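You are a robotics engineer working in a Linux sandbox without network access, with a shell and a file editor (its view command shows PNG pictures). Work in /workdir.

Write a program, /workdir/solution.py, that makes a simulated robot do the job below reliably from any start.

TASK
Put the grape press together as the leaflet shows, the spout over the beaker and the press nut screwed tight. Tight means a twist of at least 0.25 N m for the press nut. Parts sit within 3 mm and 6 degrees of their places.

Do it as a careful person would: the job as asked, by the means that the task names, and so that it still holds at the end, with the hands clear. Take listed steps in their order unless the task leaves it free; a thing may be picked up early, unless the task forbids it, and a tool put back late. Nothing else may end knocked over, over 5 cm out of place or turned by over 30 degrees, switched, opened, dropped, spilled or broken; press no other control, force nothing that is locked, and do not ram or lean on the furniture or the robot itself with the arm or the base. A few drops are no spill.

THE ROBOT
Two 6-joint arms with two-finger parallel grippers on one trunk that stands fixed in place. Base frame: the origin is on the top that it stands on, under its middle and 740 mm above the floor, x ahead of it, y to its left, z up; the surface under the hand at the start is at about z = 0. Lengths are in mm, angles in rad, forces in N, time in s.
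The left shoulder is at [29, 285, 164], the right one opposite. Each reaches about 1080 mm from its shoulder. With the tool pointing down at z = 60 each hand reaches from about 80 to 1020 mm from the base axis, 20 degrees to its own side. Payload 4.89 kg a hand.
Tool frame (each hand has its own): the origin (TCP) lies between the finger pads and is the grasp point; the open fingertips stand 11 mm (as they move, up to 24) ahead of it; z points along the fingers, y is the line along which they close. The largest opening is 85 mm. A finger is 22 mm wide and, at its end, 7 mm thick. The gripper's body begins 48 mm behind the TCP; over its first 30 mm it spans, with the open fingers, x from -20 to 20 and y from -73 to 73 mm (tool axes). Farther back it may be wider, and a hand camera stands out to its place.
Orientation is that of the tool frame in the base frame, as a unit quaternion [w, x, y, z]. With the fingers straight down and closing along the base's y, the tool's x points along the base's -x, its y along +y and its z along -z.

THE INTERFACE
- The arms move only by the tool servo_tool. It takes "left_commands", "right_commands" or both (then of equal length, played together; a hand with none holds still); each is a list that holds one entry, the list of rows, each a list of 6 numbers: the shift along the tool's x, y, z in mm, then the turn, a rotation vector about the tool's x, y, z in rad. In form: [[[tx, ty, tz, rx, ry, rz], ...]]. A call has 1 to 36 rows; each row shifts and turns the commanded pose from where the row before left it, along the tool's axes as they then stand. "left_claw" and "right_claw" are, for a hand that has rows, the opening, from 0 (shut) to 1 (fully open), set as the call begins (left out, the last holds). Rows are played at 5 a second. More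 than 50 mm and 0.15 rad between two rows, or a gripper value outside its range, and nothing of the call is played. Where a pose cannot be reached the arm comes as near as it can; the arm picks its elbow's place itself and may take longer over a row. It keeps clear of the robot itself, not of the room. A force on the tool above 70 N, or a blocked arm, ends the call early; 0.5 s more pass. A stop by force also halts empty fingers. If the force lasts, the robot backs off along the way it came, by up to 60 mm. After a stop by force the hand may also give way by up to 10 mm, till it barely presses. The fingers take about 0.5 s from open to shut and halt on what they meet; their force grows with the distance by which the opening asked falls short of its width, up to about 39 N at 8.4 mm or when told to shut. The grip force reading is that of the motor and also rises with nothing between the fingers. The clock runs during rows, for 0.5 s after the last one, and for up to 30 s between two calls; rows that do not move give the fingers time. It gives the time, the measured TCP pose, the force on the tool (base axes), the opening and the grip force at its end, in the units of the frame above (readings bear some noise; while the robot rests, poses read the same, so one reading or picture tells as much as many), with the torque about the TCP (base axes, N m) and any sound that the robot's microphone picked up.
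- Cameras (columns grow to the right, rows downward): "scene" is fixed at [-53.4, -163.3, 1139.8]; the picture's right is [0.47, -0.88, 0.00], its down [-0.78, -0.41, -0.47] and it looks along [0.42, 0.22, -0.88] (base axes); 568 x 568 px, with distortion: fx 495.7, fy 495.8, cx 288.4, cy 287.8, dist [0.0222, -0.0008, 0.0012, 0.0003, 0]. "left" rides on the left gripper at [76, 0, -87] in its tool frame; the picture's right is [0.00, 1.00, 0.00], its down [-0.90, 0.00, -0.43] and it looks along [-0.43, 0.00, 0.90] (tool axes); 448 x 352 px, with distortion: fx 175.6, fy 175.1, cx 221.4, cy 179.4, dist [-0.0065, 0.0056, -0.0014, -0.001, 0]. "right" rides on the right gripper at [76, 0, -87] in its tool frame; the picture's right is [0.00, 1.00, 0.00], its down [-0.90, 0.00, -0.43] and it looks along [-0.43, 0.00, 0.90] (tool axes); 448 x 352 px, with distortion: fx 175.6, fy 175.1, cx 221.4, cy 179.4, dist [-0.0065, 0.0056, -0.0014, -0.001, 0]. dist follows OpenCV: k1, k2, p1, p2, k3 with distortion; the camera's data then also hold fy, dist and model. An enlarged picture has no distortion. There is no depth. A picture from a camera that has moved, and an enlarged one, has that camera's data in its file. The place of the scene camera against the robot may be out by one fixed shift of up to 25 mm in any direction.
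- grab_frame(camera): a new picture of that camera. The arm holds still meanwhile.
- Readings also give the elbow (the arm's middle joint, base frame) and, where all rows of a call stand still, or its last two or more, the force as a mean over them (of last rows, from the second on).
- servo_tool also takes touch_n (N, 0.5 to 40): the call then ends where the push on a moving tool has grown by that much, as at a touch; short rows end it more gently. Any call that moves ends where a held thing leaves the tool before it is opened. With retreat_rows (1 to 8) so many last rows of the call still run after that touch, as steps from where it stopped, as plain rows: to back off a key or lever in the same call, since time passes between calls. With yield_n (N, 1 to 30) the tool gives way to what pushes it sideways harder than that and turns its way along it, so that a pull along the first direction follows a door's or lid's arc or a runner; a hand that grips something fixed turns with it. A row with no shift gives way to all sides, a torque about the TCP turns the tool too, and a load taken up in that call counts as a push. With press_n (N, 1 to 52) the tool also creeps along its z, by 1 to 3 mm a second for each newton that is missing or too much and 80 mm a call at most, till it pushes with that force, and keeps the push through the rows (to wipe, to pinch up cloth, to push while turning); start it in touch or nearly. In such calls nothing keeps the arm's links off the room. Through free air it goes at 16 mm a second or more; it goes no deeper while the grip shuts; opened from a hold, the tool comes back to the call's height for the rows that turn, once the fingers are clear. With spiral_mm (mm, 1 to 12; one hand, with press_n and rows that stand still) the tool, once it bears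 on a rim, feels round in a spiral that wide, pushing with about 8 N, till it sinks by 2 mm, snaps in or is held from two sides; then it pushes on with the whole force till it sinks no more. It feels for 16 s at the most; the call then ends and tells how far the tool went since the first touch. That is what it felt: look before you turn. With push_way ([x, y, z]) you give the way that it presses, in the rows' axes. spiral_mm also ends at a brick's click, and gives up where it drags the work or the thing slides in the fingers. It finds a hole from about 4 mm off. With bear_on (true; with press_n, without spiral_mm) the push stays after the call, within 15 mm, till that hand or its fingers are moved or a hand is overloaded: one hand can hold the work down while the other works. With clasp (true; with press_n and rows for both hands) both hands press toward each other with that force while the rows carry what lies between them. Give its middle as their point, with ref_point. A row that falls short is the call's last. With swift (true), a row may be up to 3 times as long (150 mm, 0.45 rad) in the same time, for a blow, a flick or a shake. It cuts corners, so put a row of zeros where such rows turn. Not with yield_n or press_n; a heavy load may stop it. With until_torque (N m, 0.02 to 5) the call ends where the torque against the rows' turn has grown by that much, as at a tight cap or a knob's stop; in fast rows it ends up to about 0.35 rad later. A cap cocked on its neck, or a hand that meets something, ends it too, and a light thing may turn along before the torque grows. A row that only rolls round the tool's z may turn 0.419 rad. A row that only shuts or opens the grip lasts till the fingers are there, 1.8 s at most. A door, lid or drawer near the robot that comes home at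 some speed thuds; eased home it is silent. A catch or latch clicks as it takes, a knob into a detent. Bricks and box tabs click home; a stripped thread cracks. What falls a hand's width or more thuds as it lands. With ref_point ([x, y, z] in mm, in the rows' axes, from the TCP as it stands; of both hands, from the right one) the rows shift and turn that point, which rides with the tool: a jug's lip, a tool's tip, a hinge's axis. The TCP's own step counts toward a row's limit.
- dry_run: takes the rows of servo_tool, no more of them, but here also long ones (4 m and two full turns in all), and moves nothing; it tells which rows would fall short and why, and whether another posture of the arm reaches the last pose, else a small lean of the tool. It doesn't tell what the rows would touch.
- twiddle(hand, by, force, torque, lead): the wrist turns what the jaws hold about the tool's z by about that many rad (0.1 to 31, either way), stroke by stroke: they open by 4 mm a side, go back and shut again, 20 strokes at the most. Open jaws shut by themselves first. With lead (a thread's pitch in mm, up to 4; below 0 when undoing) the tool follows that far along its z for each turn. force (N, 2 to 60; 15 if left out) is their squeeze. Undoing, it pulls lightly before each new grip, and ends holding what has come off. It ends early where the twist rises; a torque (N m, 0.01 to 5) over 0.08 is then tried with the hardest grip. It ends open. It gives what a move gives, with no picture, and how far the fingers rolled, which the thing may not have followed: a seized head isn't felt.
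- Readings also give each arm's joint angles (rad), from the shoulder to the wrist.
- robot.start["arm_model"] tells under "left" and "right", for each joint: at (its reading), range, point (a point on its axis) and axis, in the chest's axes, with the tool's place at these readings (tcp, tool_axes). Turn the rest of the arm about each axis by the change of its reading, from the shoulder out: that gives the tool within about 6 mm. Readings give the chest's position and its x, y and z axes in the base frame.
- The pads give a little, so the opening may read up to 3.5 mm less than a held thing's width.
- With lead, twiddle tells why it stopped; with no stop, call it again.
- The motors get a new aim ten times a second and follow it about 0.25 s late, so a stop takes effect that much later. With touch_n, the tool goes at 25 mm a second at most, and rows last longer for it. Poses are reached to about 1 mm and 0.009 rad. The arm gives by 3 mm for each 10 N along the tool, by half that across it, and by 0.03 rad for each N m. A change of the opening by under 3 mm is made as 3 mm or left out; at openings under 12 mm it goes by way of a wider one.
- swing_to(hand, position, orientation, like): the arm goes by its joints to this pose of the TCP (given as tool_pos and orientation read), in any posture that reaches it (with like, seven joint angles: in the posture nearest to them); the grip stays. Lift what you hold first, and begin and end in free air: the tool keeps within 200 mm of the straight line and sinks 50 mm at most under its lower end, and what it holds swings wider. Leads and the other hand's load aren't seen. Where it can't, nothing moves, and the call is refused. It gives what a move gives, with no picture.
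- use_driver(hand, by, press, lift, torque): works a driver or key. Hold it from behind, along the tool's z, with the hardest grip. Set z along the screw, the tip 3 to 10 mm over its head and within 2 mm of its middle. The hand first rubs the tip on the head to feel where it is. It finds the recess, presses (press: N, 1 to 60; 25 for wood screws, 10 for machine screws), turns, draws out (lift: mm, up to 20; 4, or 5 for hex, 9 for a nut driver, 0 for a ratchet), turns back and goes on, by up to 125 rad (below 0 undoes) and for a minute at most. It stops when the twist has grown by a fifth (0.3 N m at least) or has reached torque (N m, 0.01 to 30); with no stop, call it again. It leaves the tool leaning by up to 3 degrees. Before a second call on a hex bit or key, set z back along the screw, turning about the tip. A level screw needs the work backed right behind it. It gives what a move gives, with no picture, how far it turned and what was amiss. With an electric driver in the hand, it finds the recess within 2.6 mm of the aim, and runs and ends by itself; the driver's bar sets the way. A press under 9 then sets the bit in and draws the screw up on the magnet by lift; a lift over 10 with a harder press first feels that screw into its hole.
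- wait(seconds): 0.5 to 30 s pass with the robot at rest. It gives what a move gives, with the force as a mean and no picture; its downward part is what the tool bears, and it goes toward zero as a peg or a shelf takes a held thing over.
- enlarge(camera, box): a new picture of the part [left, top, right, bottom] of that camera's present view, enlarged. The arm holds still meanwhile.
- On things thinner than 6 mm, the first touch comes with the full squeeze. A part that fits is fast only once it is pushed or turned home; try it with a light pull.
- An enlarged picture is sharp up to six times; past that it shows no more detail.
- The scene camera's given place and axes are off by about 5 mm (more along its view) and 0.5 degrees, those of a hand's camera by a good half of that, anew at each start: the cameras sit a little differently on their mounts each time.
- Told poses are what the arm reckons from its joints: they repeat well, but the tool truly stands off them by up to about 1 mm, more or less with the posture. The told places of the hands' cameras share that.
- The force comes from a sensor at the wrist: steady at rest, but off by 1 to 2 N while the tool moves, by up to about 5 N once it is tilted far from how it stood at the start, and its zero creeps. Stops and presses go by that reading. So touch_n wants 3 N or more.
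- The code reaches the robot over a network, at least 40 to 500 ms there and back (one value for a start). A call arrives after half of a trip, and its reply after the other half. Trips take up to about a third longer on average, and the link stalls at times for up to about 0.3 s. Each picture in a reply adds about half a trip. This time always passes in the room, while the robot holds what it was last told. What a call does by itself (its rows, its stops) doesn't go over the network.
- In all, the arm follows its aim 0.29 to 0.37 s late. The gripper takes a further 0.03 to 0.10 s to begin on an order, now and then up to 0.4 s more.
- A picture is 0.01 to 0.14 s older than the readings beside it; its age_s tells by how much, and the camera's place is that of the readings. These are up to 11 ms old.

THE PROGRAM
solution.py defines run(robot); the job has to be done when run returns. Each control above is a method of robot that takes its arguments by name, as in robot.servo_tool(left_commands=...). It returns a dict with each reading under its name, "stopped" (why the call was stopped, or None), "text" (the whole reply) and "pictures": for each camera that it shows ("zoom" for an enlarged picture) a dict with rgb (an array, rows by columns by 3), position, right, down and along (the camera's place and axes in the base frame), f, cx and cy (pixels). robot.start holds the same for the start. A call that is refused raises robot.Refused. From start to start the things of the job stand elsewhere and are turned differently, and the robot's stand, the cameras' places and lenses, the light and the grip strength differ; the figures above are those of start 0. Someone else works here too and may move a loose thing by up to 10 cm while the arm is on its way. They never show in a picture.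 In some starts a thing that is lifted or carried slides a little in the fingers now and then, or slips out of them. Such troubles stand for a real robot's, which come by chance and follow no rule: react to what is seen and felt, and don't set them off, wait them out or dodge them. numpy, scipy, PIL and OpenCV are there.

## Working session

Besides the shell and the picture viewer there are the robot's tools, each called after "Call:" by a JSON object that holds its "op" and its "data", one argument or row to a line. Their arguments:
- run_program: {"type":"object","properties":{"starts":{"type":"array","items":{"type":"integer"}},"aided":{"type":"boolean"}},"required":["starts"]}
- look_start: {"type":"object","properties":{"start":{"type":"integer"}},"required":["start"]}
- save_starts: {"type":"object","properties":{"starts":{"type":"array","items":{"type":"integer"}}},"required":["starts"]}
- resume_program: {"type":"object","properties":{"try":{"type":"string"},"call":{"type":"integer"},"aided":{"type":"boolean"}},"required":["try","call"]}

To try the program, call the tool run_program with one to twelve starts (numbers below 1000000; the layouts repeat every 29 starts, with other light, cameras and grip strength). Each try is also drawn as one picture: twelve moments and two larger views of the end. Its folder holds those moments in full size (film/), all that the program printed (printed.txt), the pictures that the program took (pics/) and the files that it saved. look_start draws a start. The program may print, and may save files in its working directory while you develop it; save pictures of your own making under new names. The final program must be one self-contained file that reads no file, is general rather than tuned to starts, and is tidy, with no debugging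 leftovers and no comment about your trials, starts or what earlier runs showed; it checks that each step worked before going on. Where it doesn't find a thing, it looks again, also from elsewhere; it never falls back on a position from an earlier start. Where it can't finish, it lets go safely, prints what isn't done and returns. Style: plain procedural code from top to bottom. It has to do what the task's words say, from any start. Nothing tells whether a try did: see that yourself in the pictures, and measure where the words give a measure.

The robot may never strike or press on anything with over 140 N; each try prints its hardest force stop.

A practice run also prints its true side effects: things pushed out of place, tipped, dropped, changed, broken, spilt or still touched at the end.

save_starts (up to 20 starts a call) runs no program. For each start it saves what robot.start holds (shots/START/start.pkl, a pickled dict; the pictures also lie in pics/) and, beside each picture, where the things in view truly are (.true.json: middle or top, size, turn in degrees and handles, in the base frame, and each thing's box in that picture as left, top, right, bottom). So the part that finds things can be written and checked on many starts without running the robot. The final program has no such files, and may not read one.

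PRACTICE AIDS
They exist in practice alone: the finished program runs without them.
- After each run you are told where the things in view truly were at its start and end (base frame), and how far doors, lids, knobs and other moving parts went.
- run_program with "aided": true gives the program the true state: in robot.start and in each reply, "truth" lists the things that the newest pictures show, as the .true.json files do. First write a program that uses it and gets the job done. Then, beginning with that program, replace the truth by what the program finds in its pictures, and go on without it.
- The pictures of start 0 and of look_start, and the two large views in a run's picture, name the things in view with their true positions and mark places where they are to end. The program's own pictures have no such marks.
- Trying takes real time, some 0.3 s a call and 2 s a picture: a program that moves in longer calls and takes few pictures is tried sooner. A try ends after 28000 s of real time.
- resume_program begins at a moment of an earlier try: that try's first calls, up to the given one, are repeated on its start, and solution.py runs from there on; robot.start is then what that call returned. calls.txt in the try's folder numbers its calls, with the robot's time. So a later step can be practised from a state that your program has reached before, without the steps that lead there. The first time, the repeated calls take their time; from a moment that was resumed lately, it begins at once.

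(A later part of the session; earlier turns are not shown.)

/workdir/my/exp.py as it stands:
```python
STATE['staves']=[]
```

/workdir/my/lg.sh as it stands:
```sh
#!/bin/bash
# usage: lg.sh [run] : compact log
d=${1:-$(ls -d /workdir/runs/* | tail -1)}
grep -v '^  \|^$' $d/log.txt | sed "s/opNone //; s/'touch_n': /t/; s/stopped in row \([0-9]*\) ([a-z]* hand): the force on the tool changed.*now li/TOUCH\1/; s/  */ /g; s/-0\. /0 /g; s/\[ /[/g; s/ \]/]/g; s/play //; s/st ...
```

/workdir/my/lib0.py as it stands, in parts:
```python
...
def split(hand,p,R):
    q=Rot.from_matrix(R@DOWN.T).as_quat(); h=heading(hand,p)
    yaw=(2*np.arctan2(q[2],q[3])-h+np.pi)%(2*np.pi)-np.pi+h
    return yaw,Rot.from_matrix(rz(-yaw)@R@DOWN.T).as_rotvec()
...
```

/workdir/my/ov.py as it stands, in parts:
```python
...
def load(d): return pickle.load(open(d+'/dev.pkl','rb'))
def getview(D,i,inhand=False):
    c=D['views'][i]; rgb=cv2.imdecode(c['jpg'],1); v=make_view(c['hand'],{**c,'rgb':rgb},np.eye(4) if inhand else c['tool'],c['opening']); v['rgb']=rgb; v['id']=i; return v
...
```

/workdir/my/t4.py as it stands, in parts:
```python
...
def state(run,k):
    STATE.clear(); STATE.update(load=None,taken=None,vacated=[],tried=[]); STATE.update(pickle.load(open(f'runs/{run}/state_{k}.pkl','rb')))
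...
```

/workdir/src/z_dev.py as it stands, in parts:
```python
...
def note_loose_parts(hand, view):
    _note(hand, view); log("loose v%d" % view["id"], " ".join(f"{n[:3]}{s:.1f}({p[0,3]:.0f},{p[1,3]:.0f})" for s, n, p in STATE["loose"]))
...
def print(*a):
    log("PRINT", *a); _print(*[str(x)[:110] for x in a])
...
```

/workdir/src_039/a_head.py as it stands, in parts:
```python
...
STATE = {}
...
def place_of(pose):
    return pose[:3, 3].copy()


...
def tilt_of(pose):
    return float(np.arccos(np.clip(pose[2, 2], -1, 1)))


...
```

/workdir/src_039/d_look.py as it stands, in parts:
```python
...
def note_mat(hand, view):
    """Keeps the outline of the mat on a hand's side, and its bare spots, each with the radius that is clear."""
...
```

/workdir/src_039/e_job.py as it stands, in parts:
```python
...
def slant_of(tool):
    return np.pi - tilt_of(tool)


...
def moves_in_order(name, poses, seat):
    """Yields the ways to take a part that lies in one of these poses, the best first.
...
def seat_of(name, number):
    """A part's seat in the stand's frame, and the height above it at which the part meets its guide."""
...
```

```bash
cd /workdir && sed -n 330,612p src/e_job.py; cat src/z_dev.py
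```

```text
        hover = shift(*15 * unit((seat - STATE["stand"][hand])[:2, 3])) @ hover
    for _ in range(3):
        travel(hand, hover @ seat @ inverse(held))
        pose, view = in_hand(hand)
        if view["tool"][2, 2] < -0.95 and not stand_is_there(hand, [(name, view["tool"] @ pose)]):
            raise RuntimeError("the stand has moved")
        seated = (socket_seat(hand, seat, view, view["tool"] @ pose) if name == "stave" else seat) @ inverse(pose)
        # The plate has to drop its last bit, as the palm would meet the spindle.
        lowest = max(0.0, PALM_LIMIT - seated[2, 3]) if name == "plate" else 0.0
        settle(hand, shift(z=entry + 4) @ seated)
        feel(hand, shift(z=goal - 3) @ seated, 2.0, 5.0)
        if height() > goal + slack:
            play(hand, [STILL], press_n=8, spiral_mm=4, push_way=[float(way) for way in -tool_pose(hand)[2, :3]])
            seated = shift(z=-height()) @ tool_pose(hand)
        if goal + slack > height() > lowest + 6:
            feel(hand, shift(z=lowest or 5) @ seated, 10.0, 10.0)
        if goal and not lowest and height() < 8:
            feel(hand, shift(z=-4) @ seated, 1.5, 4.0)
        if height() < lowest + slack:
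            return
        if feel(hand, shift(z=entry + 12 - height()) @ tool_pose(hand), 5.0, 10.0):
            STATE["load"] = None
            break
    raise RuntimeError(f"the {name} would not go on")


def set_down(hand, pose):
    """Lowers the held part toward a pose until it is felt to rest."""
    tool = pose @ inverse(STATE["load"][1])
    travel(hand, shift(z=40) @ tool)
    settle(hand, shift(z=22) @ tool)
    feel(hand, shift(z=-6) @ tool, 2.5, 4.0)


def let_go(hand, name):
    if STATE["load"]:
        STATE["load"], STATE["released"] = None, place_of(tool_pose(hand))
    if STATE["reply"][hand + "_gripper_force"] > 5:
        set_opening(hand, opening_of(hand) + LEEWAY[name][1])
    tool = shift(*30 * way_up(tool_pose(hand))) @ tool_pose(hand)
    go(hand, tool, step=8.0)
    if tool[2, 3] < VIEW_HEIGHT + 30:
        play(hand, rows_through(hand, [shift(z=max(VIEW_HEIGHT - tool[2, 3], 10)) @ tool], 40.0) + [STILL])


def make_move(move, entry=0.0):
    if move["direct"]:
        pick_up(move)
        lower(move["hand"], move["seat"], entry)
    elif move["width"]:
        pick_up(move)
        set_down(move["hand"], move["seat"])
    else:
        push(move)
    if move["name"] == "stave" and not move["direct"]:
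        STATE["strays"].append(move["seat"])
    let_go(move["hand"], move["name"])


def recover(hand, name):
    """After a trouble: puts a part that is still held back where it was taken, and raises the hand."""
    try:
        if STATE["load"]:
            set_opening(hand, 0.0)
            if opening_of(hand) > 1.5:
                set_down(hand, STATE["taken"])
    except RuntimeError as trouble:
        print(f"{name}: {trouble}")
    try:
        let_go(hand, name)
    except RuntimeError as trouble:
        print(f"{name}: {trouble}")


def look_at_seat(hand, name, seat, slant=0.3):
    """Measures from two sides what is on a part's seat. Gives the pose that fits best, and its support.

    Both poses are in the stand's frame.
    """
    middle, radius = moved(seat, (0, 0, SIZES[name][1] * 0.7)), min(SIZES[name][0], 95) + 15
    views = [look_down_on(hand, moved(STATE["stand"][hand], middle), radius, slant=slant)]
    if not stand_is_there(hand):
        measure_stand()
        views = [look_down_on(hand, moved(STATE["stand"][hand], middle), radius, slant=slant)]
    stand = STATE["stand"][hand]
    views.append(look_down_on(hand, moved(stand, middle), radius, views, slant=slant))
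    others = fitted_parts(stand)
    if name == "stave":
        guesses = [stand @ seat @ turn(x, y) for x in (0, 0.025, -0.025, 0.05, -0.05) for y in (0, 0.02, -0.02)]
        pose, score = best_fit(name, guesses, views, 0, (0.9, 0.9, 2, 0.003, 0.003, 0.02), others, keep=4)
    else:
        turns = {"nut": range(0, 180, 6), "pan": range(-18, 18, 3)}.get(name, [0])
        guesses, loose = [stand @ seat @ turn(z=np.radians(angle)) for angle in turns], (2, 2, 3, 0.03, 0.03, 0.05)
        pose, score = best_fit(name, guesses, views, 3, loose, others)
        if name == "pan":
            pose, score = best_fit(name, [red_way(views[0], pose, SOCKET_ANGLES, SPOUT)], views, 0, loose, others)
    return inverse(stand) @ pose, score


def sits(name, pose, seat):
    """Whether a part is on its seat. A stave is judged by its foot, as it has some play until the hoop is on."""
    if name == "stave":
        return apart(pose, seat) < 4 and angle_between(pose, seat) < np.radians(7)
    middle = shift(z=SIZES[name][1] / 2)
    angle = angle_between(pose, seat) if name == "pan" else tilt_of(inverse(seat) @ pose)
    return apart(pose @ middle, seat @ middle) < 2.8 and angle < np.radians(5)


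def seat_of(name, number):
    """A part's seat in the stand's frame, and the height above it at which the part meets its guide."""
    if name == "beaker":
        return shift(RECESS_X, 0, RECESS_FLOOR), 5.0
    if name == "stave":
        pan = dict(STATE["fitted"])["pan"]
        socket = turn(z=heading_of(pan) + SOCKET_ANGLES[number]) @ shift(SOCKET_RADIUS, 0, SOCKET_FLOOR)
        return shift(*pan[:2, 3]) @ socket @ turn(z=np.pi / 2), 16.0
    height = SEAT_HEIGHTS[name] + number * SIZES[name][1]
    return shift(z=height) @ turn(z=np.pi), 15.0 if name == "hoop" else SPINDLE_TOP - height


def part_on_seat(hand, name, seat, felt):
    """The pose in the stand's frame of a part that is on or near its seat, or None. In doubt, it looks twice."""
    for slant in (0.3, 0.5):
        pose, score = look_at_seat(hand, name, seat, slant)
        there = score > (0.4 if felt or name == "stave" else 0.62)
        if (there and sits(name, pose, seat)) or (not felt and score < 0.3):
            break
    return pose if there else None


def fit_part(name, number):
    """Finds a part, takes it, puts it on its seat and checks it there; tries anew if it is not there."""
    hand = "left" if name in ("beaker", "pan", "hoop", "washer", "nut") else "right"
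    (seat, entry), felt, STATE["tried"] = seat_of(name, number), False, []
    for attempt in range(14):
        try:
            found = part_on_seat(hand, name, seat, felt) if attempt else None
            if found is not None and sits(name, found, seat):
                STATE["fitted"].append((name, found))
                return hand
            if found is not None:
                poses = [STATE["stand"][hand] @ found]
            else:
                poses = find_staves(attempt > 0) if name == "stave" else [find_part(name, hand)]
            move = plan_move(name, poses, seat)
            hand, felt = move["hand"], False
            make_move(move, entry)
            felt = move["direct"]
        except RuntimeError as trouble:
            print(f"{name}: {trouble}")
            felt = False
            recover(hand, name)
    raise RuntimeError(f"the {name} could not be put in its place")


# ---------------------------------------------------------------- screwing

NUT_GRIP = GRIPS["nut"][0]["grip"]


def twist_on(hand):
    """The torque with which the hand turns something clockwise, seen from above."""
    return float(STATE["reply"][hand + "_moment"][2])


def turn_nut(hand, nut):
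    """Grips the nut's hub and turns it by half turns, then in small steps, until the twist is there."""
    width, coming = GRIPS["nut"][0]["width"], LEEWAY["nut"][0]
    axis = place_of(STATE["stand"][hand])[:2]
    grips = [shift(*axis, nut[2, 3]) @ turn(z=heading_of(nut) + end) @ NUT_GRIP for end in (0, np.pi)]
    tool = min(grips, key=lambda grip: abs(roll_of(hand, grip) + 0.5))
    travel(hand, shift(z=20) @ tool, opening=width + coming)
    zero, near = twist_on(hand), False
    for _ in range(30):
        if feel(hand, tool, 10.0, 6.0):
            raise RuntimeError("the fingers met the nut's bar")
        set_opening(hand, 0.0)
        if abs(opening_of(hand) - width) > 4:
            raise RuntimeError("the fingers missed the nut")
        while (room := 1.6 - roll_of(hand, tool_pose(hand))) > 0.1:
            if near:
                play(hand, [[0, 0, 0, 0, 0, 0.08], STILL, STILL])
                if twist_on(hand) - zero > NUT_TWIST:
                    return
                near = twist_on(hand) - zero > 0.12
            else:
                count = int(np.ceil(room / 0.27))
                stopped = play(hand, [[0, 0, 0, 0, 0, room / count]] * count, press_n=4, until_torque=0.15)
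                near = stopped is not None or twist_on(hand) - zero > 0.12
        here = tool_pose(hand)
        tool = tool_at(hand, (*axis, here[2, 3]), roll=roll_of(hand, here) - np.pi)
        back = [[0, 0, 0, 0, 0, -np.pi / 8]] * 8
        if play(hand, [STILL] * 3 + [[0, 0, -20, 0, 0, 0], STILL] + back, width + coming):
            raise RuntimeError("the hand could not turn back")
    raise RuntimeError("the nut does not get tight")


def tighten_nut(hand):
    """Screws the nut down on the washer, and checks that it has got there."""
    (_, nut), seat = STATE["fitted"].pop(), shift(z=NUT_TIGHT_HEIGHT)
    for _ in range(3):
        try:
            turn_nut(hand, STATE["stand"][hand] @ nut)
            tight = True
        except RuntimeError as trouble:
            print(f"nut: {trouble}")
            tight = False
        above = tool_pose(hand)[2, 3] - NUT_GRIP[2, 3] - NUT_TIGHT_HEIGHT
        let_go(hand, "nut")
        nut, score = look_at_seat(hand, "nut", shift(z=np.clip(above - 3, 0, 12)) @ seat)
        if tight and score > 0.4 and sits("nut", nut, seat):
            return
    raise RuntimeError("the nut could not be screwed tight")


# ---------------------------------------------------------------- the job

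def clear_beside_stand(hand):
    """Sets aside a part that lies on its side next to the stand, where the press would later leave no room to grip."""
    for _ in range(4):
        view, taker = survey_side(hand, 370, 330), hand
        seen = [(name, *spots(name, view, press_bodies(hand, board=True), 1)[0]) for name in LOOKS if name != "stand"]
        try:
            for name, score, rough in seen:
                if score > 0.5 and apart(rough, STATE["stand"][hand]) < 160:
                    pose, score = measure(hand, name, rough)
                    if score > 0.55 and tilt_of(pose) > 1:
                        move = plan_move(name, [pose], None)
                        taker = move["hand"]
                        make_move(move)
            return
        except RuntimeError as trouble:
            print(f"{name}: {trouble}")
            recover(taker, name)


def survey():
    """Finds the wall, the stand and the rack, calibrates both hand cameras, and makes room beside the stand."""
    STATE["wall"] = find_wall()
    measure_stand()
    note_colour_cast(overview("right", 370, -330))
    find_rack()
    STATE["released"] = place_of(STATE["rack"])
    for hand in HANDS[::-1]:
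        clear_beside_stand(hand)


def do_step(name, number):
    if name == "stand":
        survey()
    elif name == "nut":
        tighten_nut(fit_part(name, number))
    else:
        fit_part(name, number)


def begin(robot):
    start = robot.start
    STATE.update(robot=robot, reply=start, lens=start["pictures"], mount={hand: np.zeros(6) for hand in HANDS},
                 cast={hand: np.zeros(2) for hand in HANDS}, clear={hand: [] for hand in HANDS}, mats={},
                 shoulder={}, wall=NEAREST_WALL, stand={}, fitted=[], loose=[], rack=None, staves=[], strays=[], tried=[],
                 load=None, taken=None, released=None)
    for hand in HANDS:
        STATE["shoulder"][hand] = np.add(start["arm_model"][hand]["point"][0], start["chest position"])


def run(robot):
    begin(robot)
    to_do = list(STEPS)
    try:
        for hand in HANDS:
            go(hand, shift(z=max(0.0, 400 - tool_pose(hand)[2, 3])) @ tool_pose(hand))
        while to_do:
            do_step(*to_do[0])
            to_do.pop(0)
        print("The press is put together and its nut is tight.")
    except (RuntimeError, robot.Refused) as trouble:
        print(f"Stopped: {trouble}. Not done: {', '.join(name for name, _ in to_do)}.")
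    for hand in HANDS:
        try:
            park(hand)
        except (RuntimeError, robot.Refused) as trouble:
            print(f"Not parked: {trouble}.")


# ================================================================ DEV ONLY
import pickle, time, traceback, glob, os
np.set_printoptions(precision=1, suppress=True, linewidth=200)
DEV = {"views": [], "fits": [], "calls": 0, "out": None}
def log(*a):
    _print(f"[{DEV['calls']} t{STATE['reply']['time_s']:.0f}]", *a, file=DEV["out"], flush=True)
def fmt(p): return f"{place_of(p)} rv{np.degrees(turn_of(p))}"
class Spy:
    def __init__(self, robot): self.r = robot; self.start = robot.start; self.Refused = robot.Refused
    def __getattr__(self, name):
        def f(**k):
            DEV["calls"] += 1
            return getattr(self.r, name)(**k)
        return f
_make_view = make_view
def make_view(hand, picture, tool, opening):
    v = _make_view(hand, picture, tool, opening); v["id"] = len(DEV["views"])
    DEV["views"].append(dict(hand=hand, jpg=cv2.imencode(".png", picture["rgb"])[1], f=picture["f"], cx=picture["cx"], cy=picture["cy"], tool=tool, opening=opening))
    return v
_best_fit = best_fit
def best_fit(name, guesses, views, reach, loose, others=(), **k):
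    pose, score = _best_fit(name, guesses, views, reach, loose, others, **k)
    inh = bool((views[0]["tool"] == np.eye(4)).all())
    DEV["fits"].append(dict(name=name, views=[v["id"] for v in views], pose=pose, score=score, others=list(others), inhand=inh, guess=guesses[0], mount=dict(STATE["mount"])))
    d = inverse(guesses[0]) @ pose
    log(f"fit#{len(DEV['fits'])-1} {name}{' inhand' if inh else ''} v{[v['id'] for v in views]} s{score:.2f} {place_of(pose)} tilt{np.degrees(tilt_of(pose)):.1f} d{fmt(d)}")
    return pose, score
_play = play
def play(hand, rows, opening=None, **o):
    s = _play(hand, rows, opening, **o); r = STATE["reply"]
    short = [k + ':' + str(v)[:90] for k, v in r.items() if "reach" in k or "sound" in k or "heard" in k or "micro" in k]
    if s or (o and o != {"touch_n": 10.0}) or short or (opening is not None and len(rows) == 1) or rows[0][5] == 0.08:
        log(f"play {hand} n{len(rows)} op{opening} {o} -> {place_of(tool_pose(hand))} F{force_on(hand)} M{r[hand+'_moment']} w{opening_of(hand)} g{r[hand+'_gripper_force']}", (s or "")[:110], short or "")
    return s
_go = go
def go(hand, *poses, **k):
    start = tool_pose(hand)
    try: _go(hand, *poses, **k)
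    except RuntimeError:
        log("GOFAIL from", fmt(start), "via", [place_of(p) for p in poses], "at", fmt(tool_pose(hand)), STATE["reply"][hand + "_joint angles"], STATE["reply"]["text"][:500].replace("\n", " | "))
        raise
_settle = settle
def settle(hand, pose):
    c = DEV["calls"]; _settle(hand, pose); log(f"settle n{DEV['calls']-c} {place_of(tool_pose(hand)) - place_of(pose)} {1000*turn_of(tool_pose(hand) @ inverse(pose))}")
_plan_move = plan_move
def plan_move(name, poses, seat):
    c = DEV["calls"]; t = time.process_time(); m = _plan_move(name, poses, seat); hand = m["hand"]; a = m["pose"] @ m["grip"]; b = m["seat"] @ m["grip"]
    log(f"plan {hand} {name} {'' if m['direct'] else 'STOPGAP w%d tilt%.1f ' % (m['width'], tilt_of(m['seat']))}c{m['cost']:.1f} dry{DEV['calls']-c} cpu{time.process_time()-t:.1f} at{place_of(a)} z{a[:3,2]} roll{roll_of(hand, a):.1f} strain{strain(hand, a):.1f} put{place_of(b)} z{b[:3,2]} roll{roll_of(hand, b):.1f}")
    return m
_note = note_loose_parts
def note_loose_parts(hand, view):
    _note(hand, view); log("loose v%d" % view["id"], " ".join(f"{n[:3]}{s:.1f}({p[0,3]:.0f},{p[1,3]:.0f})" for s, n, p in STATE["loose"]))
_do_step = do_step
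def do_step(name, number):
    if STEPS.index((name, number)) >= LAST: raise RuntimeError("last step of the test")
    pickle.dump({k: v for k, v in STATE.items() if k not in ("robot", "reply")}, open(f"state_{STEPS.index((name, number))}.pkl", "wb"))
    log(f"=== STEP {STEPS.index((name, number))} {name} {number}")
    r = _do_step(name, number)
    if name == "stand":
        log("wall", STATE["wall"], "rack", fmt(STATE["rack"]))
        for h in HANDS: log(h, fmt(STATE["stand"][h]), STATE["mount"][h] * [1, 1, 1, 1000, 1000, 1000])
    return r
_print = print
def print(*a):
    log("PRINT", *a); _print(*[str(x)[:110] for x in a])
_recover = recover
def recover(hand, name):
    log("RECOVER", hand, name, "load" if STATE["load"] else "", opening_of(hand), place_of(tool_pose(hand)), "from", place_of(STATE["taken"]) if STATE["load"] else None)
    _recover(hand, name)
_sightings = sightings
def sightings(name, hand):
    for hand, rough in _sightings(name, hand):
        log("sight", name, hand, place_of(rough)); yield hand, rough
_stray_staves = stray_staves
def stray_staves(views, things):
    R = _stray_staves(views, things)
    DEV["fits"].append(dict(name="stave", views=[v["id"] for v in views], pose=R[0][1], score=R[0][0], others=[t for t in things if t[0] in ("stand", "pan", "stave", "bars")], things=things, inhand=False, mount=dict(STATE["mount"])))
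    log(f"stray#{len(DEV['fits'])-1} v{[v['id'] for v in views]}", " ".join(f"{s:.2f}{middle_of('stave', p).round()}t{np.degrees(tilt_of(p)):.0f}" for s, p in R)); return R
_support = support
def support(name, pose, view, others=()):
    s = _support(name, pose, view, others); DEV.setdefault("sup", []).append(s); return s
_note_stray = note_stray
def note_stray(middle):
    ok = _note_stray(middle); p = STATE["strays"][-1] if ok else None
    log("stray_near", middle.round(), None if p is None else f"{middle_of('stave', p)} tilt{np.degrees(tilt_of(p)):.0f} wide{p[2,0]:.2f}", "".join(str(int(10 * s)) + " " * (i % 3 == 2) for i, s in enumerate(DEV["sup"][-12:]))); return ok
_take_stock = take_stock
def take_stock():
    v = len(DEV["views"]); _take_stock(); log("count", len(STATE["staves"]), "strays", len(STATE["strays"]), "fitted", [n for n, _ in STATE["fitted"]].count("stave"), "v", v)
_travel = travel
def travel(hand, end, opening=None):
    load = STATE["load"]
    if load and DEV.get("drop"):
        DEV["drop"] = False
        rows = rows_through(hand, route(hand, tool_pose(hand), end, load), 40.0); k = int(DEV["rng"].integers(1, max(2, 0.6 * len(rows))))
        play(hand, rows[:k]); log("DROP", load[0], "row", k, "of", len(rows), place_of(tool_pose(hand)))
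        play(hand, rows[k:k + 2] + [STILL], opening_of(hand) + 14)
        raise RuntimeError("dropped for a test")
    _travel(hand, end, opening)
_fit_part = fit_part
def fit_part(name, number):
    DEV.setdefault("rng", np.random.default_rng(int(STATE["lens"]["left"]["rgb"].sum()) + int(10 * STATE["stand"]["left"][0, 3]) + SEED))
    DEV["drop"] = DEV["rng"].random() < DROPS.get(name, 0)
    return _fit_part(name, number)
_run = run
def run(robot):
    global STEPS
    DEV["out"] = open("log.txt", "w"); t = time.time(); robot = Spy(robot)
    try:
        if RESUME:
            STATE.update(load=None, taken=None, tried=[], strays=[], mats={}, clear={h: [] for h in HANDS}, released=np.array([400., -150, 0])); STATE.update(pickle.loads(RESUME[1])); STATE.update(robot=robot, reply=robot.start)
            if EXP: exec(EXP, globals())
            for name, number in STEPS[RESUME[0]:LAST]: do_step(name, number)
        else:
            _run(robot)
    except Exception:
        log(traceback.format_exc()[-700:]); _print("EXC", traceback.format_exc()[-200:])
    log("end; real", round(time.time() - t), "s")
    pickle.dump({k: DEV[k] for k in ("views", "fits")}, open("dev.pkl", "wb"))
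```

```bash
cd /workdir && cat my/ev.sh my/mv.py; echo; PAT='.' W=200 my/ev.sh 039 45 19 | head -40; echo ------; PAT='.' W=200 my/ev.sh 039 79 19 | head -30
```

```text
#!/bin/bash
# usage: ev.sh run start from_step [to_step]
/workdir/my/lg.sh /workdir/runs/$1_start$2 | sed -n "/=== STEP $3 /,/=== STEP ${4:-$(($3+1))} /p" | grep -E "${PAT:-STEP|PRINT|DROP|plan |stray|count|RECOVER|GOFAIL}" | sed 's/ cpu[0-9.]*//; s/ strain0.0//' | cut -c1-${W:-190}
# usage: mv.py prefix cols scale start:item ... (item = fit id or vN)
import sys
exec(open('/workdir/my/ov.py').read().split("if __name__")[0])
ims=[]; cache={}
for a in sys.argv[4:]:
    s,it=a.split(':'); d=f'/workdir/runs/{sys.argv[1]}_start{s}'
    if d not in cache: cache={d:load(d)}
    D=cache[d]
    for it in it.split(','):
      if it[0]=='v':
        im=getview(D,int(it[1:]))['rgb']; cv2.putText(im,f'{s} {it}',(4,16),0,0.55,(255,255,0),1,cv2.LINE_AA); ims.append(im); continue
      F,vs=fitviews(D,int(it))
      ims+=[overlay(v,F['name'],F['pose'],F['others'],txt=f"{s} #{it} v{v['id']} {F['name']} {F['score']:.2f}") for v in vs]
sheet(ims,int(sys.argv[2]),float(sys.argv[3]))

[972 t1633] === STEP 19 nut 0
[974 t1636] loose v238 nut1.3(353,276)
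[974 t1636] sight nut left [352.8 276.1 36.]
[977 t1639] fit#175 nut v[239] s0.79 [334.8 285.2 35.] tilt99.3 d[-18. 9. 21.] rv[-12.8 -135.3 115.4]
[980 t1646] fit#176 nut v[239, 240] s0.73 [334.4 285.2 35.4] tilt101.8 d[0.4 -0.4 0] rv[-2.6 -0.7 3.1]
[980 t1646] fit#177 nut v[239, 240] s0.52 [330.7 254.6 35.] tilt98.3 d[-0.1 5.9 1.8] rv[20.2 0. 0.1]
[982 t1646] plan left nut STOPGAP w24 tilt1.6 c10.6 dry2 at[340. 268.9 51.2] z[-0.3 0.2 -0.9] roll-0.2 put[402.8 380.1 70.7] z[0 0 -1.] roll0.2
[985 t1660] fit#178 nut v[241] s0.74 [333.9 284.8 35.1] tilt101.8 d[-0.5 -0.2 0.4] rv[0 0.1 0]
[988 t1665] settle n3 [-0.1 -0.8 0.1] [5.7 2.3 -1.9]
[989 t1667] left n5 {t5.0} -> [340. 268.9 50.3] F[-0.5 -0.2 0.1] w38.3 g0.2 
[990 t1668] left n1 op0.0 {} -> [340.2 268.9 50.6] F[-0.4 -0.3 0.7] w24.1 g35.6 
[996 t1680] settle n2 [-0.1 0.3 0.] [2.1 -1. -3.]
[997 t1683] left n12 {t4.0} -> [403. 380. 69.3] F[-0.8 -0.7 -1.9] w24.1 g35.9 TOUCH12
[998 t1684] left n1 op34.1 {} -> [403.1 379.9 69.7] F[-1. -1.3 1.] w34.0 g0.2 
[1004 t1690] fit#179 stand v[243] s0.79 [389.9 70.3 -0.2] tilt0.1 d[0 0.3 -0.2] rv[0. 0 0.1]
[1007 t1693] fit#180 nut v[242, 244] s0.16 [391.2 74.8 211.7] tilt3.1 d[-1.3 -4.9 -3.3] rv[-1.2 3.8 137.9]
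[1009 t1698] loose v245 nut3.0(401,354)
[1009 t1698] sight nut left [401.3 354.5 36.]
[1012 t1700] fit#181 nut v[246] s0.81 [402.7 354.5 33.7] tilt1.4 d[1.3 0 19.7] rv[-2. 0.3 161.5]
[1015 t1706] fit#182 nut v[246, 247] s0.47 [402.8 354.5 37.2] tilt2.4 d[-0.2 -0.1 3.5] rv[-1.6 0.3 0.1]
[1015 t1706] fit#183 nut v[246, 247] s0.75 [402.7 354.5 41.2] tilt179.5 d[0. 0.1 28.] rv[1.4 2.3 0.1]
[1015 t1706] PRINT nut: neither hand can take it
[1015 t1706] RECOVER left nut 85.1 [322.6 434.2 295.6] from None
[1020 t1717] fit#184 stand v[249] s0.77 [389.9 70.1 -0.1] tilt0.0 d[0 0.1 -0.1] rv[0 0 -0.]
[1023 t1720] fit#185 nut v[248, 250] s0.19 [395.6 70.9 212.7] tilt2.0 d[-5.7 -1. -2.3] rv[1.1 1.8 79.9]
[1025 t1725] loose v251 nut2.8(402,353)
[1025 t1725] sight nut left [401.7 352.8 36.]
[1028 t1728] fit#186 nut v[252] s0.82 [402.6 354.6 31.1] tilt0.5 d[0.9 1.8 17.1] rv[-0.7 0.1 161.6]
[1031 t1734] fit#187 nut v[252, 253] s0.48 [402.8 354.9 37.] tilt2.5 d[-0.2 -0.3 5.8] rv[-2.1 0.9 -0.1]
[1031 t1734] fit#188 nut v[252, 253] s0.60 [402.5 354.8 43.9] tilt179.2 d[0.1 0.1 25.1] rv[1.9 0.7 -0.1]
[1031 t1734] PRINT nut: neither hand can take it
[1031 t1734] RECOVER left nut 85.1 [322.5 434.5 294.6] from None
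[1037 t1745] fit#189 stand v[255] s0.78 [390.2 70. -0.4] tilt0.1 d[0.3 0. -0.4] rv[0 -0.1 0.1]
[1040 t1749] fit#190 nut v[254, 256] s0.20 [396. 71.8 212.7] tilt4.1 d[-6.1 -1.9 -2.4] rv[0.2 4.4 74.8]
[1042 t1754] loose v257 nut2.8(403,354)
[1042 t1754] sight nut left [402.6 353.9 36.]
[1045 t1756] fit#191 nut v[258] s0.82 [403. 354.3 34.5] tilt0.6 d[0.4 0.3 20.5] rv[0.4 -0.8 161.5]
[1048 t1762] fit#192 nut v[258, 259] s0.45 [403. 354.3 36.2] tilt1.1 d[0 -0.1 1.7] rv[-0.2 1.2 -0.2]
[1048 t1762] fit#193 nut v[258, 259] s0.87 [402.8 354.2 38.6] tilt179.4 d[0.1 -0.1 29.6] rv[0.1 0.9 -0.3]
[1048 t1762] PRINT nut: neither hand can take it
------
[761 t1327] === STEP 19 nut 0
[763 t1330] loose v183 nut3.2(298,234)
[763 t1330] sight nut left [297.7 233.7 36.]
[766 t1333] fit#144 nut v[184] s0.82 [298.9 234.4 35.3] tilt3.3 d[1.3 0.6 21.3] rv[1.5 -5. -179.7]
[769 t1340] fit#145 nut v[184, 185] s0.45 [298.6 234.2 30.8] tilt3.8 d[0.4 -0.1 -4.6] rv[5. -0.2 -179.7]
[769 t1340] fit#146 nut v[184, 185] s0.84 [298.8 234.7 38.2] tilt179.5 d[-0.1 -0.1 24.6] rv[3.5 2.4 0.1]
[769 t1340] PRINT nut: neither hand can take it
[769 t1340] RECOVER left nut 85.2 [218.7 194.9 295.1] from None
[774 t1351] fit#147 stand v[187] s0.80 [406.5 71.3 -0.1] tilt0.1 d[-0.4 0.4 -0.1] rv[0. 0. -0.]
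[777 t1354] fit#148 nut v[186, 188] s0.18 [404. 78.3 215.4] tilt1.7 d[3.3 -6.9 0.4] rv[-0.8 -1.9 126.5]
[779 t1359] loose v189 nut3.1(298,233)
[779 t1359] sight nut left [297.7 233. 36.]
[782 t1362] fit#149 nut v[190] s0.80 [298.8 234.8 36.] tilt3.2 d[1. 1.8 22.] rv[1.9 -4.6 -179.6]
[785 t1369] fit#150 nut v[190, 191] s0.46 [298.9 234.8 35.6] tilt2.8 d[-0.1 0.1 -0.4] rv[-0.8 -1.1 -179.5]
[785 t1369] fit#151 nut v[190, 191] s0.50 [298.6 234.8 47.7] tilt179.3 d[0. 0.4 19.9] rv[2.7 -1.1 0.5]
[787 t1378] loose v192 nut2.6(299,235)
[787 t1378] sight nut left [298.8 234.7 36.]
[790 t1381] fit#152 nut v[193] s0.84 [299.3 234.7 33.4] tilt2.1 d[0.5 0. 19.4] rv[0.1 -3.3 -179.8]
[793 t1388] fit#153 nut v[193, 194] s0.48 [299.5 234.8 34.7] tilt1.9 d[-0.2 -0.1 1.2] rv[-0.9 1.4 0.1]
[793 t1388] fit#154 nut v[193, 194] s0.49 [299.2 235. 46.5] tilt179.9 d[-0.1 0 20.1] rv[-1. 1.4 0.1]
[795 t1396] loose v195 nut3.5(299,234)
[795 t1396] sight nut left [298.7 234. 36.]
[798 t1399] fit#155 nut v[196] s0.85 [299.4 234.6 35.5] tilt1.1 d[0.7 0.6 21.5] rv[-1.8 -0.1 -179.7]
[801 t1407] fit#156 nut v[196, 197] s0.39 [299.3 234.7 36.9] tilt1.2 d[0.1 -0.1 1.3] rv[-0.3 0 0.2]
[801 t1407] fit#157 nut v[196, 197] s0.61 [299.6 234.7 42.1] tilt177.7 d[-0.2 0 26.7] rv[1.8 0.6 -0.4]
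[801 t1407] PRINT nut: neither hand can take it
[801 t1407] RECOVER left nut 85.2 [259. 155. 295.2] from None
[806 t1417] fit#158 stand v[199] s0.83 [406.9 70.7 -0.2] tilt0.1 d[0. -0.2 -0.3] rv[-0.1 0 0.]
[809 t1420] fit#159 nut v[198, 200] s0.19 [400.5 73.6 214.6] tilt1.9 d[6.5 -2. -0.4] rv[0.8 -1.8 0.1]
[811 t1425] loose v201 nut3.1(299,235)
```

```bash
cd /workdir && python3 my/mv.py 039 4 0.8 45:176,178,183 79:146 79:v183; PAT='STEP|nut|PRINT|DROP' W=210 my/ev.sh 039 79 0 4;  PAT='STEP|nut|PRINT|DROP' W=210 my/ev.sh 039 45 0 1
```

```text
[2 t3] === STEP 0 stand 0
[54 t96] loose v22 blo7.2(220,-165) was3.5(236,318) blo3.3(400,-387) nut2.9(318,248) bea2.8(466,234) hoo2.1(250,434) pla1.9(280,-371) str1.4(344,-125) pan1.3(418,426)
[54 t96] === STEP 1 beaker 0
[55 t96] loose v23 blo7.2(220,-165) was3.6(234,318) blo3.3(400,-387) nut3.0(318,248) bea2.8(466,234) hoo2.0(250,434) pla1.9(280,-371) str1.4(344,-125) pan1.3(418,426)
[71 t126] DROP beaker row 6 of 17 [469.2 234.6 296.]
[72 t127] PRINT beaker: dropped for a test
[85 t141] loose v30 blo7.2(220,-165) was3.7(236,319) blo3.3(400,-387) nut3.1(318,249) bea3.0(466,239) hoo2.1(250,435) pla1.9(280,-371) str1.4(344,-125) pan1.3(418,427)
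[117 t202] === STEP 2 pan 0
[119 t208] loose v39 blo7.2(220,-165) was3.4(235,318) blo3.3(400,-387) nut3.1(317,248) hoo2.0(249,434) pla1.9(280,-371) str1.4(344,-125) pan1.3(417,426)
[137 t241] DROP pan row 10 of 21 [360.3 313.6 309.9]
[138 t242] PRINT pan: dropped for a test
[150 t256] loose v46 blo7.2(220,-165) was3.5(235,318) blo3.3(400,-387) nut3.1(297,232) hoo2.1(249,434) pla1.9(280,-371) str1.4(344,-125) pan1.2(437,302)
[185 t319] === STEP 3 strainer 0
[188 t326] loose v55 blo5.0(220,-165) blo4.2(400,-387) was3.5(235,318) nut3.1(297,232) hoo2.1(249,434) pla2.0(280,-371) str1.4(344,-125)
[221 t381] === STEP 4 stave 0
[2 t3] === STEP 0 stand 0
[54 t93] loose v22 blo7.9(231,-312) blo7.9(237,-162) was3.5(250,310) pla2.3(343,-298) hoo1.9(238,510) str1.6(333,-132) bea1.5(502,250) nut1.4(352,194) pan1.3(444,406)
[57 t97] fit#3 nut v[23] s0.67 [334.7 161.5 18.] tilt97.9 d[-17.7 -33. 4.] rv[-97.9 -3.1 0.2]
[60 t102] fit#4 nut v[23, 24] s0.65 [333.6 191.9 12.1] tilt99.0 d[-0.1 1.6 31.] rv[-162.7 -11.2 0.4]
[60 t102] fit#5 nut v[23, 24] s0.55 [336.6 161.2 14.3] tilt98.7 d[1.6 -7.1 2.] rv[-17.7 0.2 1.]
[60 t102] PRINT nut: neither hand can take it
[60 t102] RECOVER left nut 85.1 [254.8 92.9 295.4] from None
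[63 t107] loose v25 blo7.9(231,-312) blo7.9(237,-162) was3.5(248,310) pla2.3(343,-298) hoo1.9(238,510) str1.6(333,-132) bea1.5(502,252) nut1.5(352,194) pan1.3(442,406)
[66 t112] fit#6 nut v[26] s0.70 [334.2 161.3 15.9] tilt97.2 d[-18. -32.9 1.9] rv[-97.1 -4.3 -1.]
[69 t116] fit#7 nut v[26, 27] s0.72 [333.8 192.1 18.6] tilt99.4 d[0.9 -6.4 30.2] rv[-163. -12.2 0.6]
[69 t116] fit#8 nut v[26, 27] s0.55 [334.3 161.3 18.5] tilt96.9 d[-0.5 -4.9 1.7] rv[-16.3 0.1 0.2]
[71 t116] plan left nut STOPGAP w24 tilt1.6 c15.6 dry2 at[328.1 179.1 45.] z[0.2 0. -1.] roll-0.5 put[341.1 281.7 68.9] z[0 -0.1 -1.] roll0.2
[74 t129] fit#9 nut v[28] s0.71 [333.5 191.5 18.4] tilt99.3 d[-0.3 -0.1 0.6] rv[-0.1 0 0.1]
[90 t159] === STEP 1 beaker 0
```

View /workdir/my/v.png

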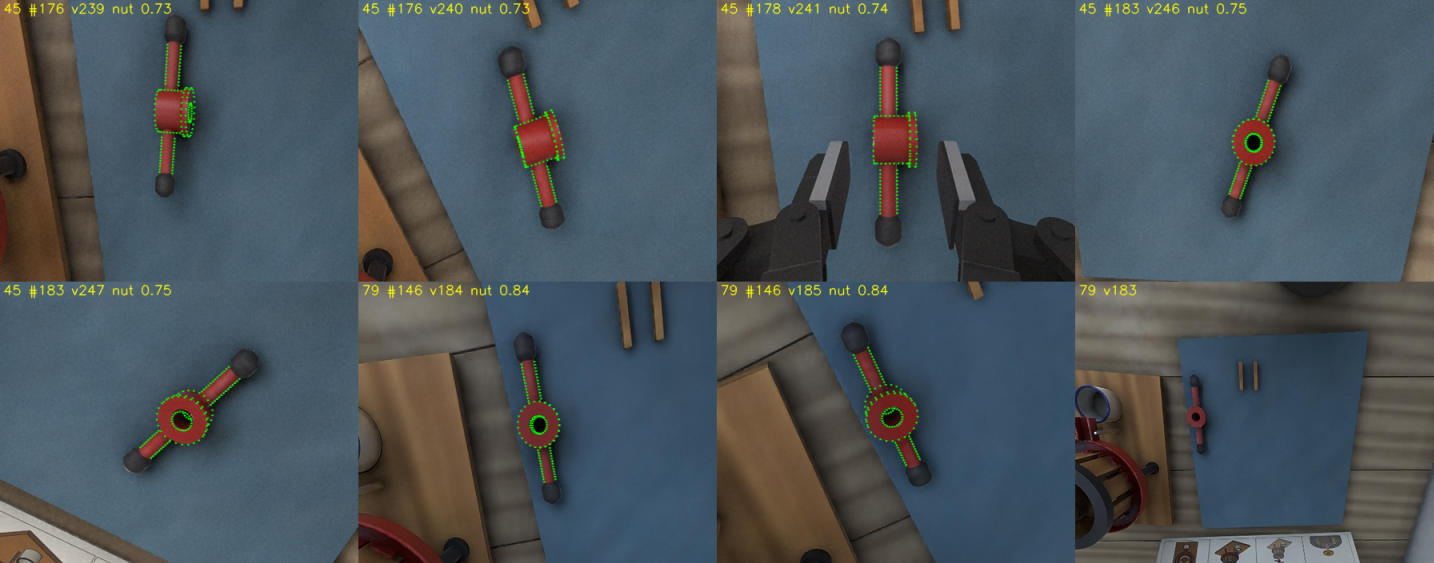

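```bash
cd /workdir && cat my/t7.py; cat my/ov.py | head -40; cat build.py; cat my/sub.py; ls runs | tr '\n' ' ' | cut -c1-3000; grep -l "STOPGAP" runs/*/log.txt | xargs grep -h "plan .* nut STOPGAP" | cut -c1-220
```

```text
exec(open('/workdir/my/t4.py').read().split("ims=[]")[0])
def st(run,k):
    state(run,k); STATE.update(strays=[],mats={},clear={h:[] for h in HANDS}); return load('runs/'+run)
def show(name,pose,num=0):
    seat,_=seat_of(name,num); t=time.time(); out=[]
    for m in itertools.islice(moves_in_order(name,pose,seat),200):
        out.append(m)
        if len(out)>=2 and (m['direct'] or len(out)==200): break
    print(name,len(out),'cpu',round(time.time()-t,1))
    for m in out[:2]:
        a=m['pose']@m['grip']; b=m['seats'][0]
        print('    ',m['hand'],'D' if m['direct'] else 'S',f"c{m['cost']:.1f} w{m['width']} at",place_of(a).round(),'z',a[:3,2].round(1),'put',place_of(b).round(),f"tilt{tilt_of(b):.2f} slant{slant_of(b@m['grip']):.2f}",len(m['seats']))
if __name__=='__main__':
  for run,k,ids,slots,ov in (('033_start83',12,(101,104,105),[9],103),('033_start86',7,(117,118,119),[3,4,6,7,8,9],120)):
    D=st(run,k); views=[getview(D,i) for i in ids]
    rack=STATE['rack']=[F for F in D['fits'] if F['name']=='bars' and F['views'][0]<=ids[-1] and F['score']>0.6][-1]['pose']
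    STATE['staves']=[rack@shift(*RACK_PLACES[i]) for i in slots]
    v=getview(D,ov); note_loose_parts('right',v); note_mat('right',v); print([(round(r),p[:2,3].round()) for r,p in STATE['clear']['right']])
    R=stray_staves(views,fitted_parts(STATE['stand']['right'])+loose_things()); print([(round(s,2),middle_of('stave',p).round()) for s,p in R])
    show('stave',R[0][1],8)
  D=st('033_start103',19); v=getview(D,149); note_loose_parts('left',v); note_mat('left',v); print([(round(r),p[:2,3].round()) for r,p in STATE['clear']['left']])
  views=[getview(D,150),getview(D,151)]; others=[*fitted_parts(STATE["stand"]['left']), ("bars", STATE["rack"])]; loose=(10, 10, 5, 0.15, 0.15, 0.15)
  t=time.time(); pose,s=best_fit('nut',guesses_at('nut',shift(310,190,36)),views[:1],35,loose,others); print(s,place_of(pose),tilt_of(pose))
  pose,s=best_fit('nut',[pose]+guesses_at('nut',shift(*middle_of('nut',pose))),views,8,loose,others,keep=10); print(s,middle_of('nut',pose),tilt_of(pose),time.time()-t)
  sheet([overlay(v,'nut',pose,others) for v in views],2)
  show('nut',pose)
  show('nut',shift(10,150,14)@pose)
# usage: ov.py run_dir cols scale fit ids... (vN = raw view N)
import sys,glob,pickle
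exec(''.join(open(f).read() for f in sorted(glob.glob('/workdir/src/[a-y]_*.py'))))
np.set_printoptions(precision=2,suppress=True,linewidth=200)
def load(d): return pickle.load(open(d+'/dev.pkl','rb'))
def getview(D,i,inhand=False):
    c=D['views'][i]; rgb=cv2.imdecode(c['jpg'],1); v=make_view(c['hand'],{**c,'rgb':rgb},np.eye(4) if inhand else c['tool'],c['opening']); v['rgb']=rgb; v['id']=i; return v
def overlay(view,name,pose,others=(),im=None,txt=''):
    im=view['rgb'].copy() if im is None else im
    P,W=seen_edges(name,pose,view,others)
    if len(P):
      for u,v in project(view,moved(pose,P)): cv2.circle(im,(int(round(u*16)),int(round(v*16))),9,(0,255,0),-1,cv2.LINE_AA,4)
    cv2.putText(im,txt,(4,16),0,0.55,(255,255,0),1,cv2.LINE_AA); return im
def sheet(ims,cols=4,scale=1,out='/workdir/my/v.png'):
    ims=list(ims)
    while len(ims)%cols: ims.append(0*ims[0])
    im=np.vstack([np.hstack(ims[i:i+cols]) for i in range(0,len(ims),cols)])[...,::-1]
    cv2.imwrite(out,cv2.resize(im,None,fx=scale,fy=scale,interpolation=cv2.INTER_AREA if scale<1 else cv2.INTER_CUBIC))
def fitviews(D,k):
    F=D['fits'][k]; STATE['mount']=dict(F['mount']); return F,[getview(D,i,F['inhand']) for i in F['views']]
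if __name__=='__main__':
    D=load(sys.argv[1]); ims=[]
    for a in sys.argv[4:]:
        if a[0]=='v':
            im=getview(D,int(a[1:]))['rgb']; cv2.putText(im,a,(4,16),0,0.55,(255,255,0),1,cv2.LINE_AA); ims.append(im); continue
        F,vs=fitviews(D,int(a))
        ims+=[overlay(v,F['name'],F['pose'],F['others'],txt=f"#{a} v{v['id']} {F['name']} {F['score']:.2f}") for v in vs]
    sheet(ims,int(sys.argv[2]),float(sys.argv[3]))
# usage: build.py final | dev [last] [run_dir step]
import sys,glob,pickle,re
a=sys.argv[1:]
s=''.join(open(f).read().rstrip()+'\n\n\n' for f in sorted(glob.glob('/workdir/src/[a-y]_*.py'))).rstrip()+'\n'
if a[0] in('dev','exp'):
    exp=open('/workdir/my/exp.py').read() if a[0]=='exp' else None
    s+=open('/workdir/src/z_dev.py').read()
    s+=f"\nLAST={a[1] if len(a)>1 else 99}\n"
    if len(a)>2:
        st=pickle.load(open(f'{a[2]}/state_{a[3]}.pkl','rb'))
        import numpy as np
        st['lens']={h:{**st['lens'][h],'rgb':np.zeros((352,448,0))} for h in ('left','right')}
        s+=f"RESUME=({a[3]},{pickle.dumps(st)!r})\n"
        print(re.search(r'\[(\d+) t\d+\] === STEP '+a[3]+' ',open(a[2]+'/log.txt').read())[0])
    else: s+="RESUME=None\n"
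    import os
    s+=f"EXP={exp!r}\nDROPS={os.environ.get('DROPS','{}')}\nSEED={os.environ.get('SEED',0)}\n"
open('/workdir/solution.py','w').write(s)
compile(s,'solution.py','exec')
def sub(f,a,b,n=1):
    s=open(f).read(); assert s.count(a)>=1,(f,a); assert n==0 or s.count(a)==n,(f,a,s.count(a)); open(f,'w').write(s.replace(a,b))
def between(f,a,b,new):
    s=open(f).read(); i=s.index(a); j=s.index(b,i) if b else len(s); open(f,'w').write(s[:i]+new+s[j:])
A,B,C,D,J,Z=['/workdir/src/'+n+'.py' for n in ('a_head','b_motion','c_vision','d_look','e_job','z_dev')]
003_start0 004_start0 005_start0 006_start0 007_start0 008_start0 009_start1 009_start10 009_start11 009_start12 009_start2 009_start3 009_start4 009_start5 009_start6 009_start7 009_start8 009_start9 010_start0 011_start0 012_start0 013_start0 014_start0 015_start0 016_start0 017_start0 018_start0 019_start0 020_start0 021_start0 022_start0 023_start0 024_start0 025_start0 026_start0 027_start0 028_start0 029_start0 030_start34 030_start40 030_start43 031_start34 031_start67 031_start68 031_start69 031_start72 031_start75 031_start77 031_start78 031_start80 031_start81 031_start83 031_start86 032_start81 033_start100 033_start102 033_start103 033_start34 033_start67 033_start68 033_start69 033_start75 033_start77 033_start80 033_start83 033_start86 034_start16 034_start5 035_start16 035_start30 035_start31 035_start32 035_start33 035_start35 035_start36 035_start37 036_start16 036_start30 036_start41 036_start47 036_start50 036_start53 036_start55 036_start56 037_start50 038_start50 039_start45 039_start57 039_start59 039_start60 039_start63 039_start65 039_start70 039_start76 039_start79 039_start82 039_start84 039_start85 
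[62 t81] plan left nut STOPGAP c15.6 dry2 cpu0.4 at[329.3 178.4  43.7] z[ 0.2  0.1 -1. ] roll-0.5 strain0.0 put[341.3 280.7  68.9] z[-0.  -0.1 -1. ] roll0.2
[62 t83] plan left nut STOPGAP c15.6 dry2 cpu0.3 at[329.4 178.2  43.8] z[ 0.2  0.1 -1. ] roll-0.5 strain0.0 put[341.8 281.6  68.9] z[-0.  -0.1 -1. ] roll0.2
[62 t84] plan left nut STOPGAP w24 tilt1.6 c15.4 dry2 cpu0.6 at[329.6 175.   45.9] z[ 0.2  0.2 -1. ] roll-0.5 strain0.0 put[340.4 276.8  69. ] z[-0.  0. -1.] roll0.2
[71 t116] plan left nut STOPGAP w24 tilt1.6 c15.6 dry2 cpu0.5 at[328.1 179.1  45. ] z[ 0.2  0.  -1. ] roll-0.5 strain0.0 put[341.1 281.7  68.9] z[-0.  -0.1 -1. ] roll0.2
[982 t1646] plan left nut STOPGAP w24 tilt1.6 c10.6 dry2 cpu3.1 at[340.  268.9  51.2] z[-0.3  0.2 -0.9] roll-0.2 strain0.0 put[402.8 380.1  70.7] z[-0. -0. -1.] roll0.2
```

```bash
cd /workdir && sed -n 1,20p my/t4.py | cut -c1-250; cat > my/t20.py <<'E'
exec(open('/workdir/my/t4.py').read().split("ims=[]")[0])
def st(run,k):
    state(run,k); return load('runs/'+run)
def show(name,pose,num=0,n=6):
    seat,_=seat_of(name,num); t=time.time(); out=list(itertools.islice(moves_in_order(name,[pose],seat),3000))
    print(name,len(out),'cpu',round(time.time()-t,1)); seen=set()
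    for m in out:
        a=m['pose']@m['grip']; b=m['seats'][0]; key=(m['width'],round(tilt_of(b),1),m['hand'])
        if key in seen: continue
        seen.add(key)
        print('    ',m['hand'],'D' if m['direct'] else 'S',f"c{m['cost']:.1f} w{m['width']} at",place_of(a).round(),'z',a[:3,2].round(1),f"slant{slant_of(a):.2f}",'put',place_of(b).round(),f"tilt{tilt_of(b):.2f} slant{slant_of(b@m['grip']):.2f}",len(m['seats']))
if __name__=='__main__':
    D=st('039_start45',19); v=getview(D,238); note_loose_parts('left',v); note_mat('left',v); print([(round(r),p[:2,3].round()) for r,p in STATE['clear']['left']])
    show('nut',D['fits'][176]['pose']); show('nut',D['fits'][193]['pose'])
    D=st('039_start79',19); v=getview(D,183); note_loose_parts('left',v); note_mat('left',v); show('nut',D['fits'][146]['pose'])
E
python3 my/t20.py
```

```text
exec(open('/workdir/my/ov.py').read().split("if __name__")[0])
import time
def state(run,k):
    STATE.clear(); STATE.update(load=None,taken=None,vacated=[],tried=[]); STATE.update(pickle.load(open(f'runs/{run}/state_{k}.pkl','rb')))
ims=[]
for run,k,ids,slots in (('033_start83',12,(100,101,103),[9]),('033_start83',12,(101,104,105),[9]),('033_start100',13,(106,107,109),[]),('033_start86',7,(117,118,119),[3,4,6,7,8,9])):
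    D=load('runs/'+run); state(run,k); views=[getview(D,i) for i in ids]
    rack=[F for F in D['fits'] if F['name']=='bars' and F['views'][0]<=ids[-1] and F['score']>0.6][-1]['pose']
    things=fitted_parts(STATE['stand']['right'])+[('bars',rack)]
    for v in views: add_clues(v,things)
    sl=[rack@shift(x,y,50) for x,y in RACK_PLACES]
    print('slots',np.array([stave_scores(views,np.array([place_of(s@shift(z=-50)@turn(a,b)@shift(z=50)) for a in (-.03,0,.03) for b in(-.02,0,.02)]),np.array([(s@turn(a,b))[:3,:3] for a in (-.03,0,.03) for b in(-.02,0,.02)])).max() for s in sl]))
    things+=[('stave',rack@shift(*RACK_PLACES[i])) for i in slots]
    t=time.time(); R=stray_staves(views,things)
    print(run,round(time.time()-t,1),[(round(s,2),moved(p,(0,0,50)).round(),round(np.degrees(tilt_of(p)))) for s,p in R])
    ims+=[overlay(v,'stave',R[0][1],things,txt=f"{run} v{v['id']} {R[0][0]:.2f}") for v in views]
sheet(ims,3,0.8)
[(113, array([403., 380.])), (105, array([361., 390.])), (94, array([319., 402.])), (94, array([427., 348.])), (88, array([433., 408.])), (81, array([279., 410.]))]
nut 33 cpu 3.3
     left S c10.6 w24 at [340. 269.  51.] z [-0.3  0.2 -0.9] slant0.42 put [402. 392.  51.] tilt1.57 slant0.00 3
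     left S c10.6 w10 at [361. 255.  53.] z [ 0.2  0.5 -0.8] slant0.59 put [363. 387.  19.] tilt0.35 slant0.85 3
     right S c12.3 w24 at [340. 269.  51.] z [-0.3  0.2 -0.9] slant0.42 put [ 320. -245.   51.] tilt1.57 slant0.00 3
nut 0 cpu 0.1
nut 0 cpu 0.1
```

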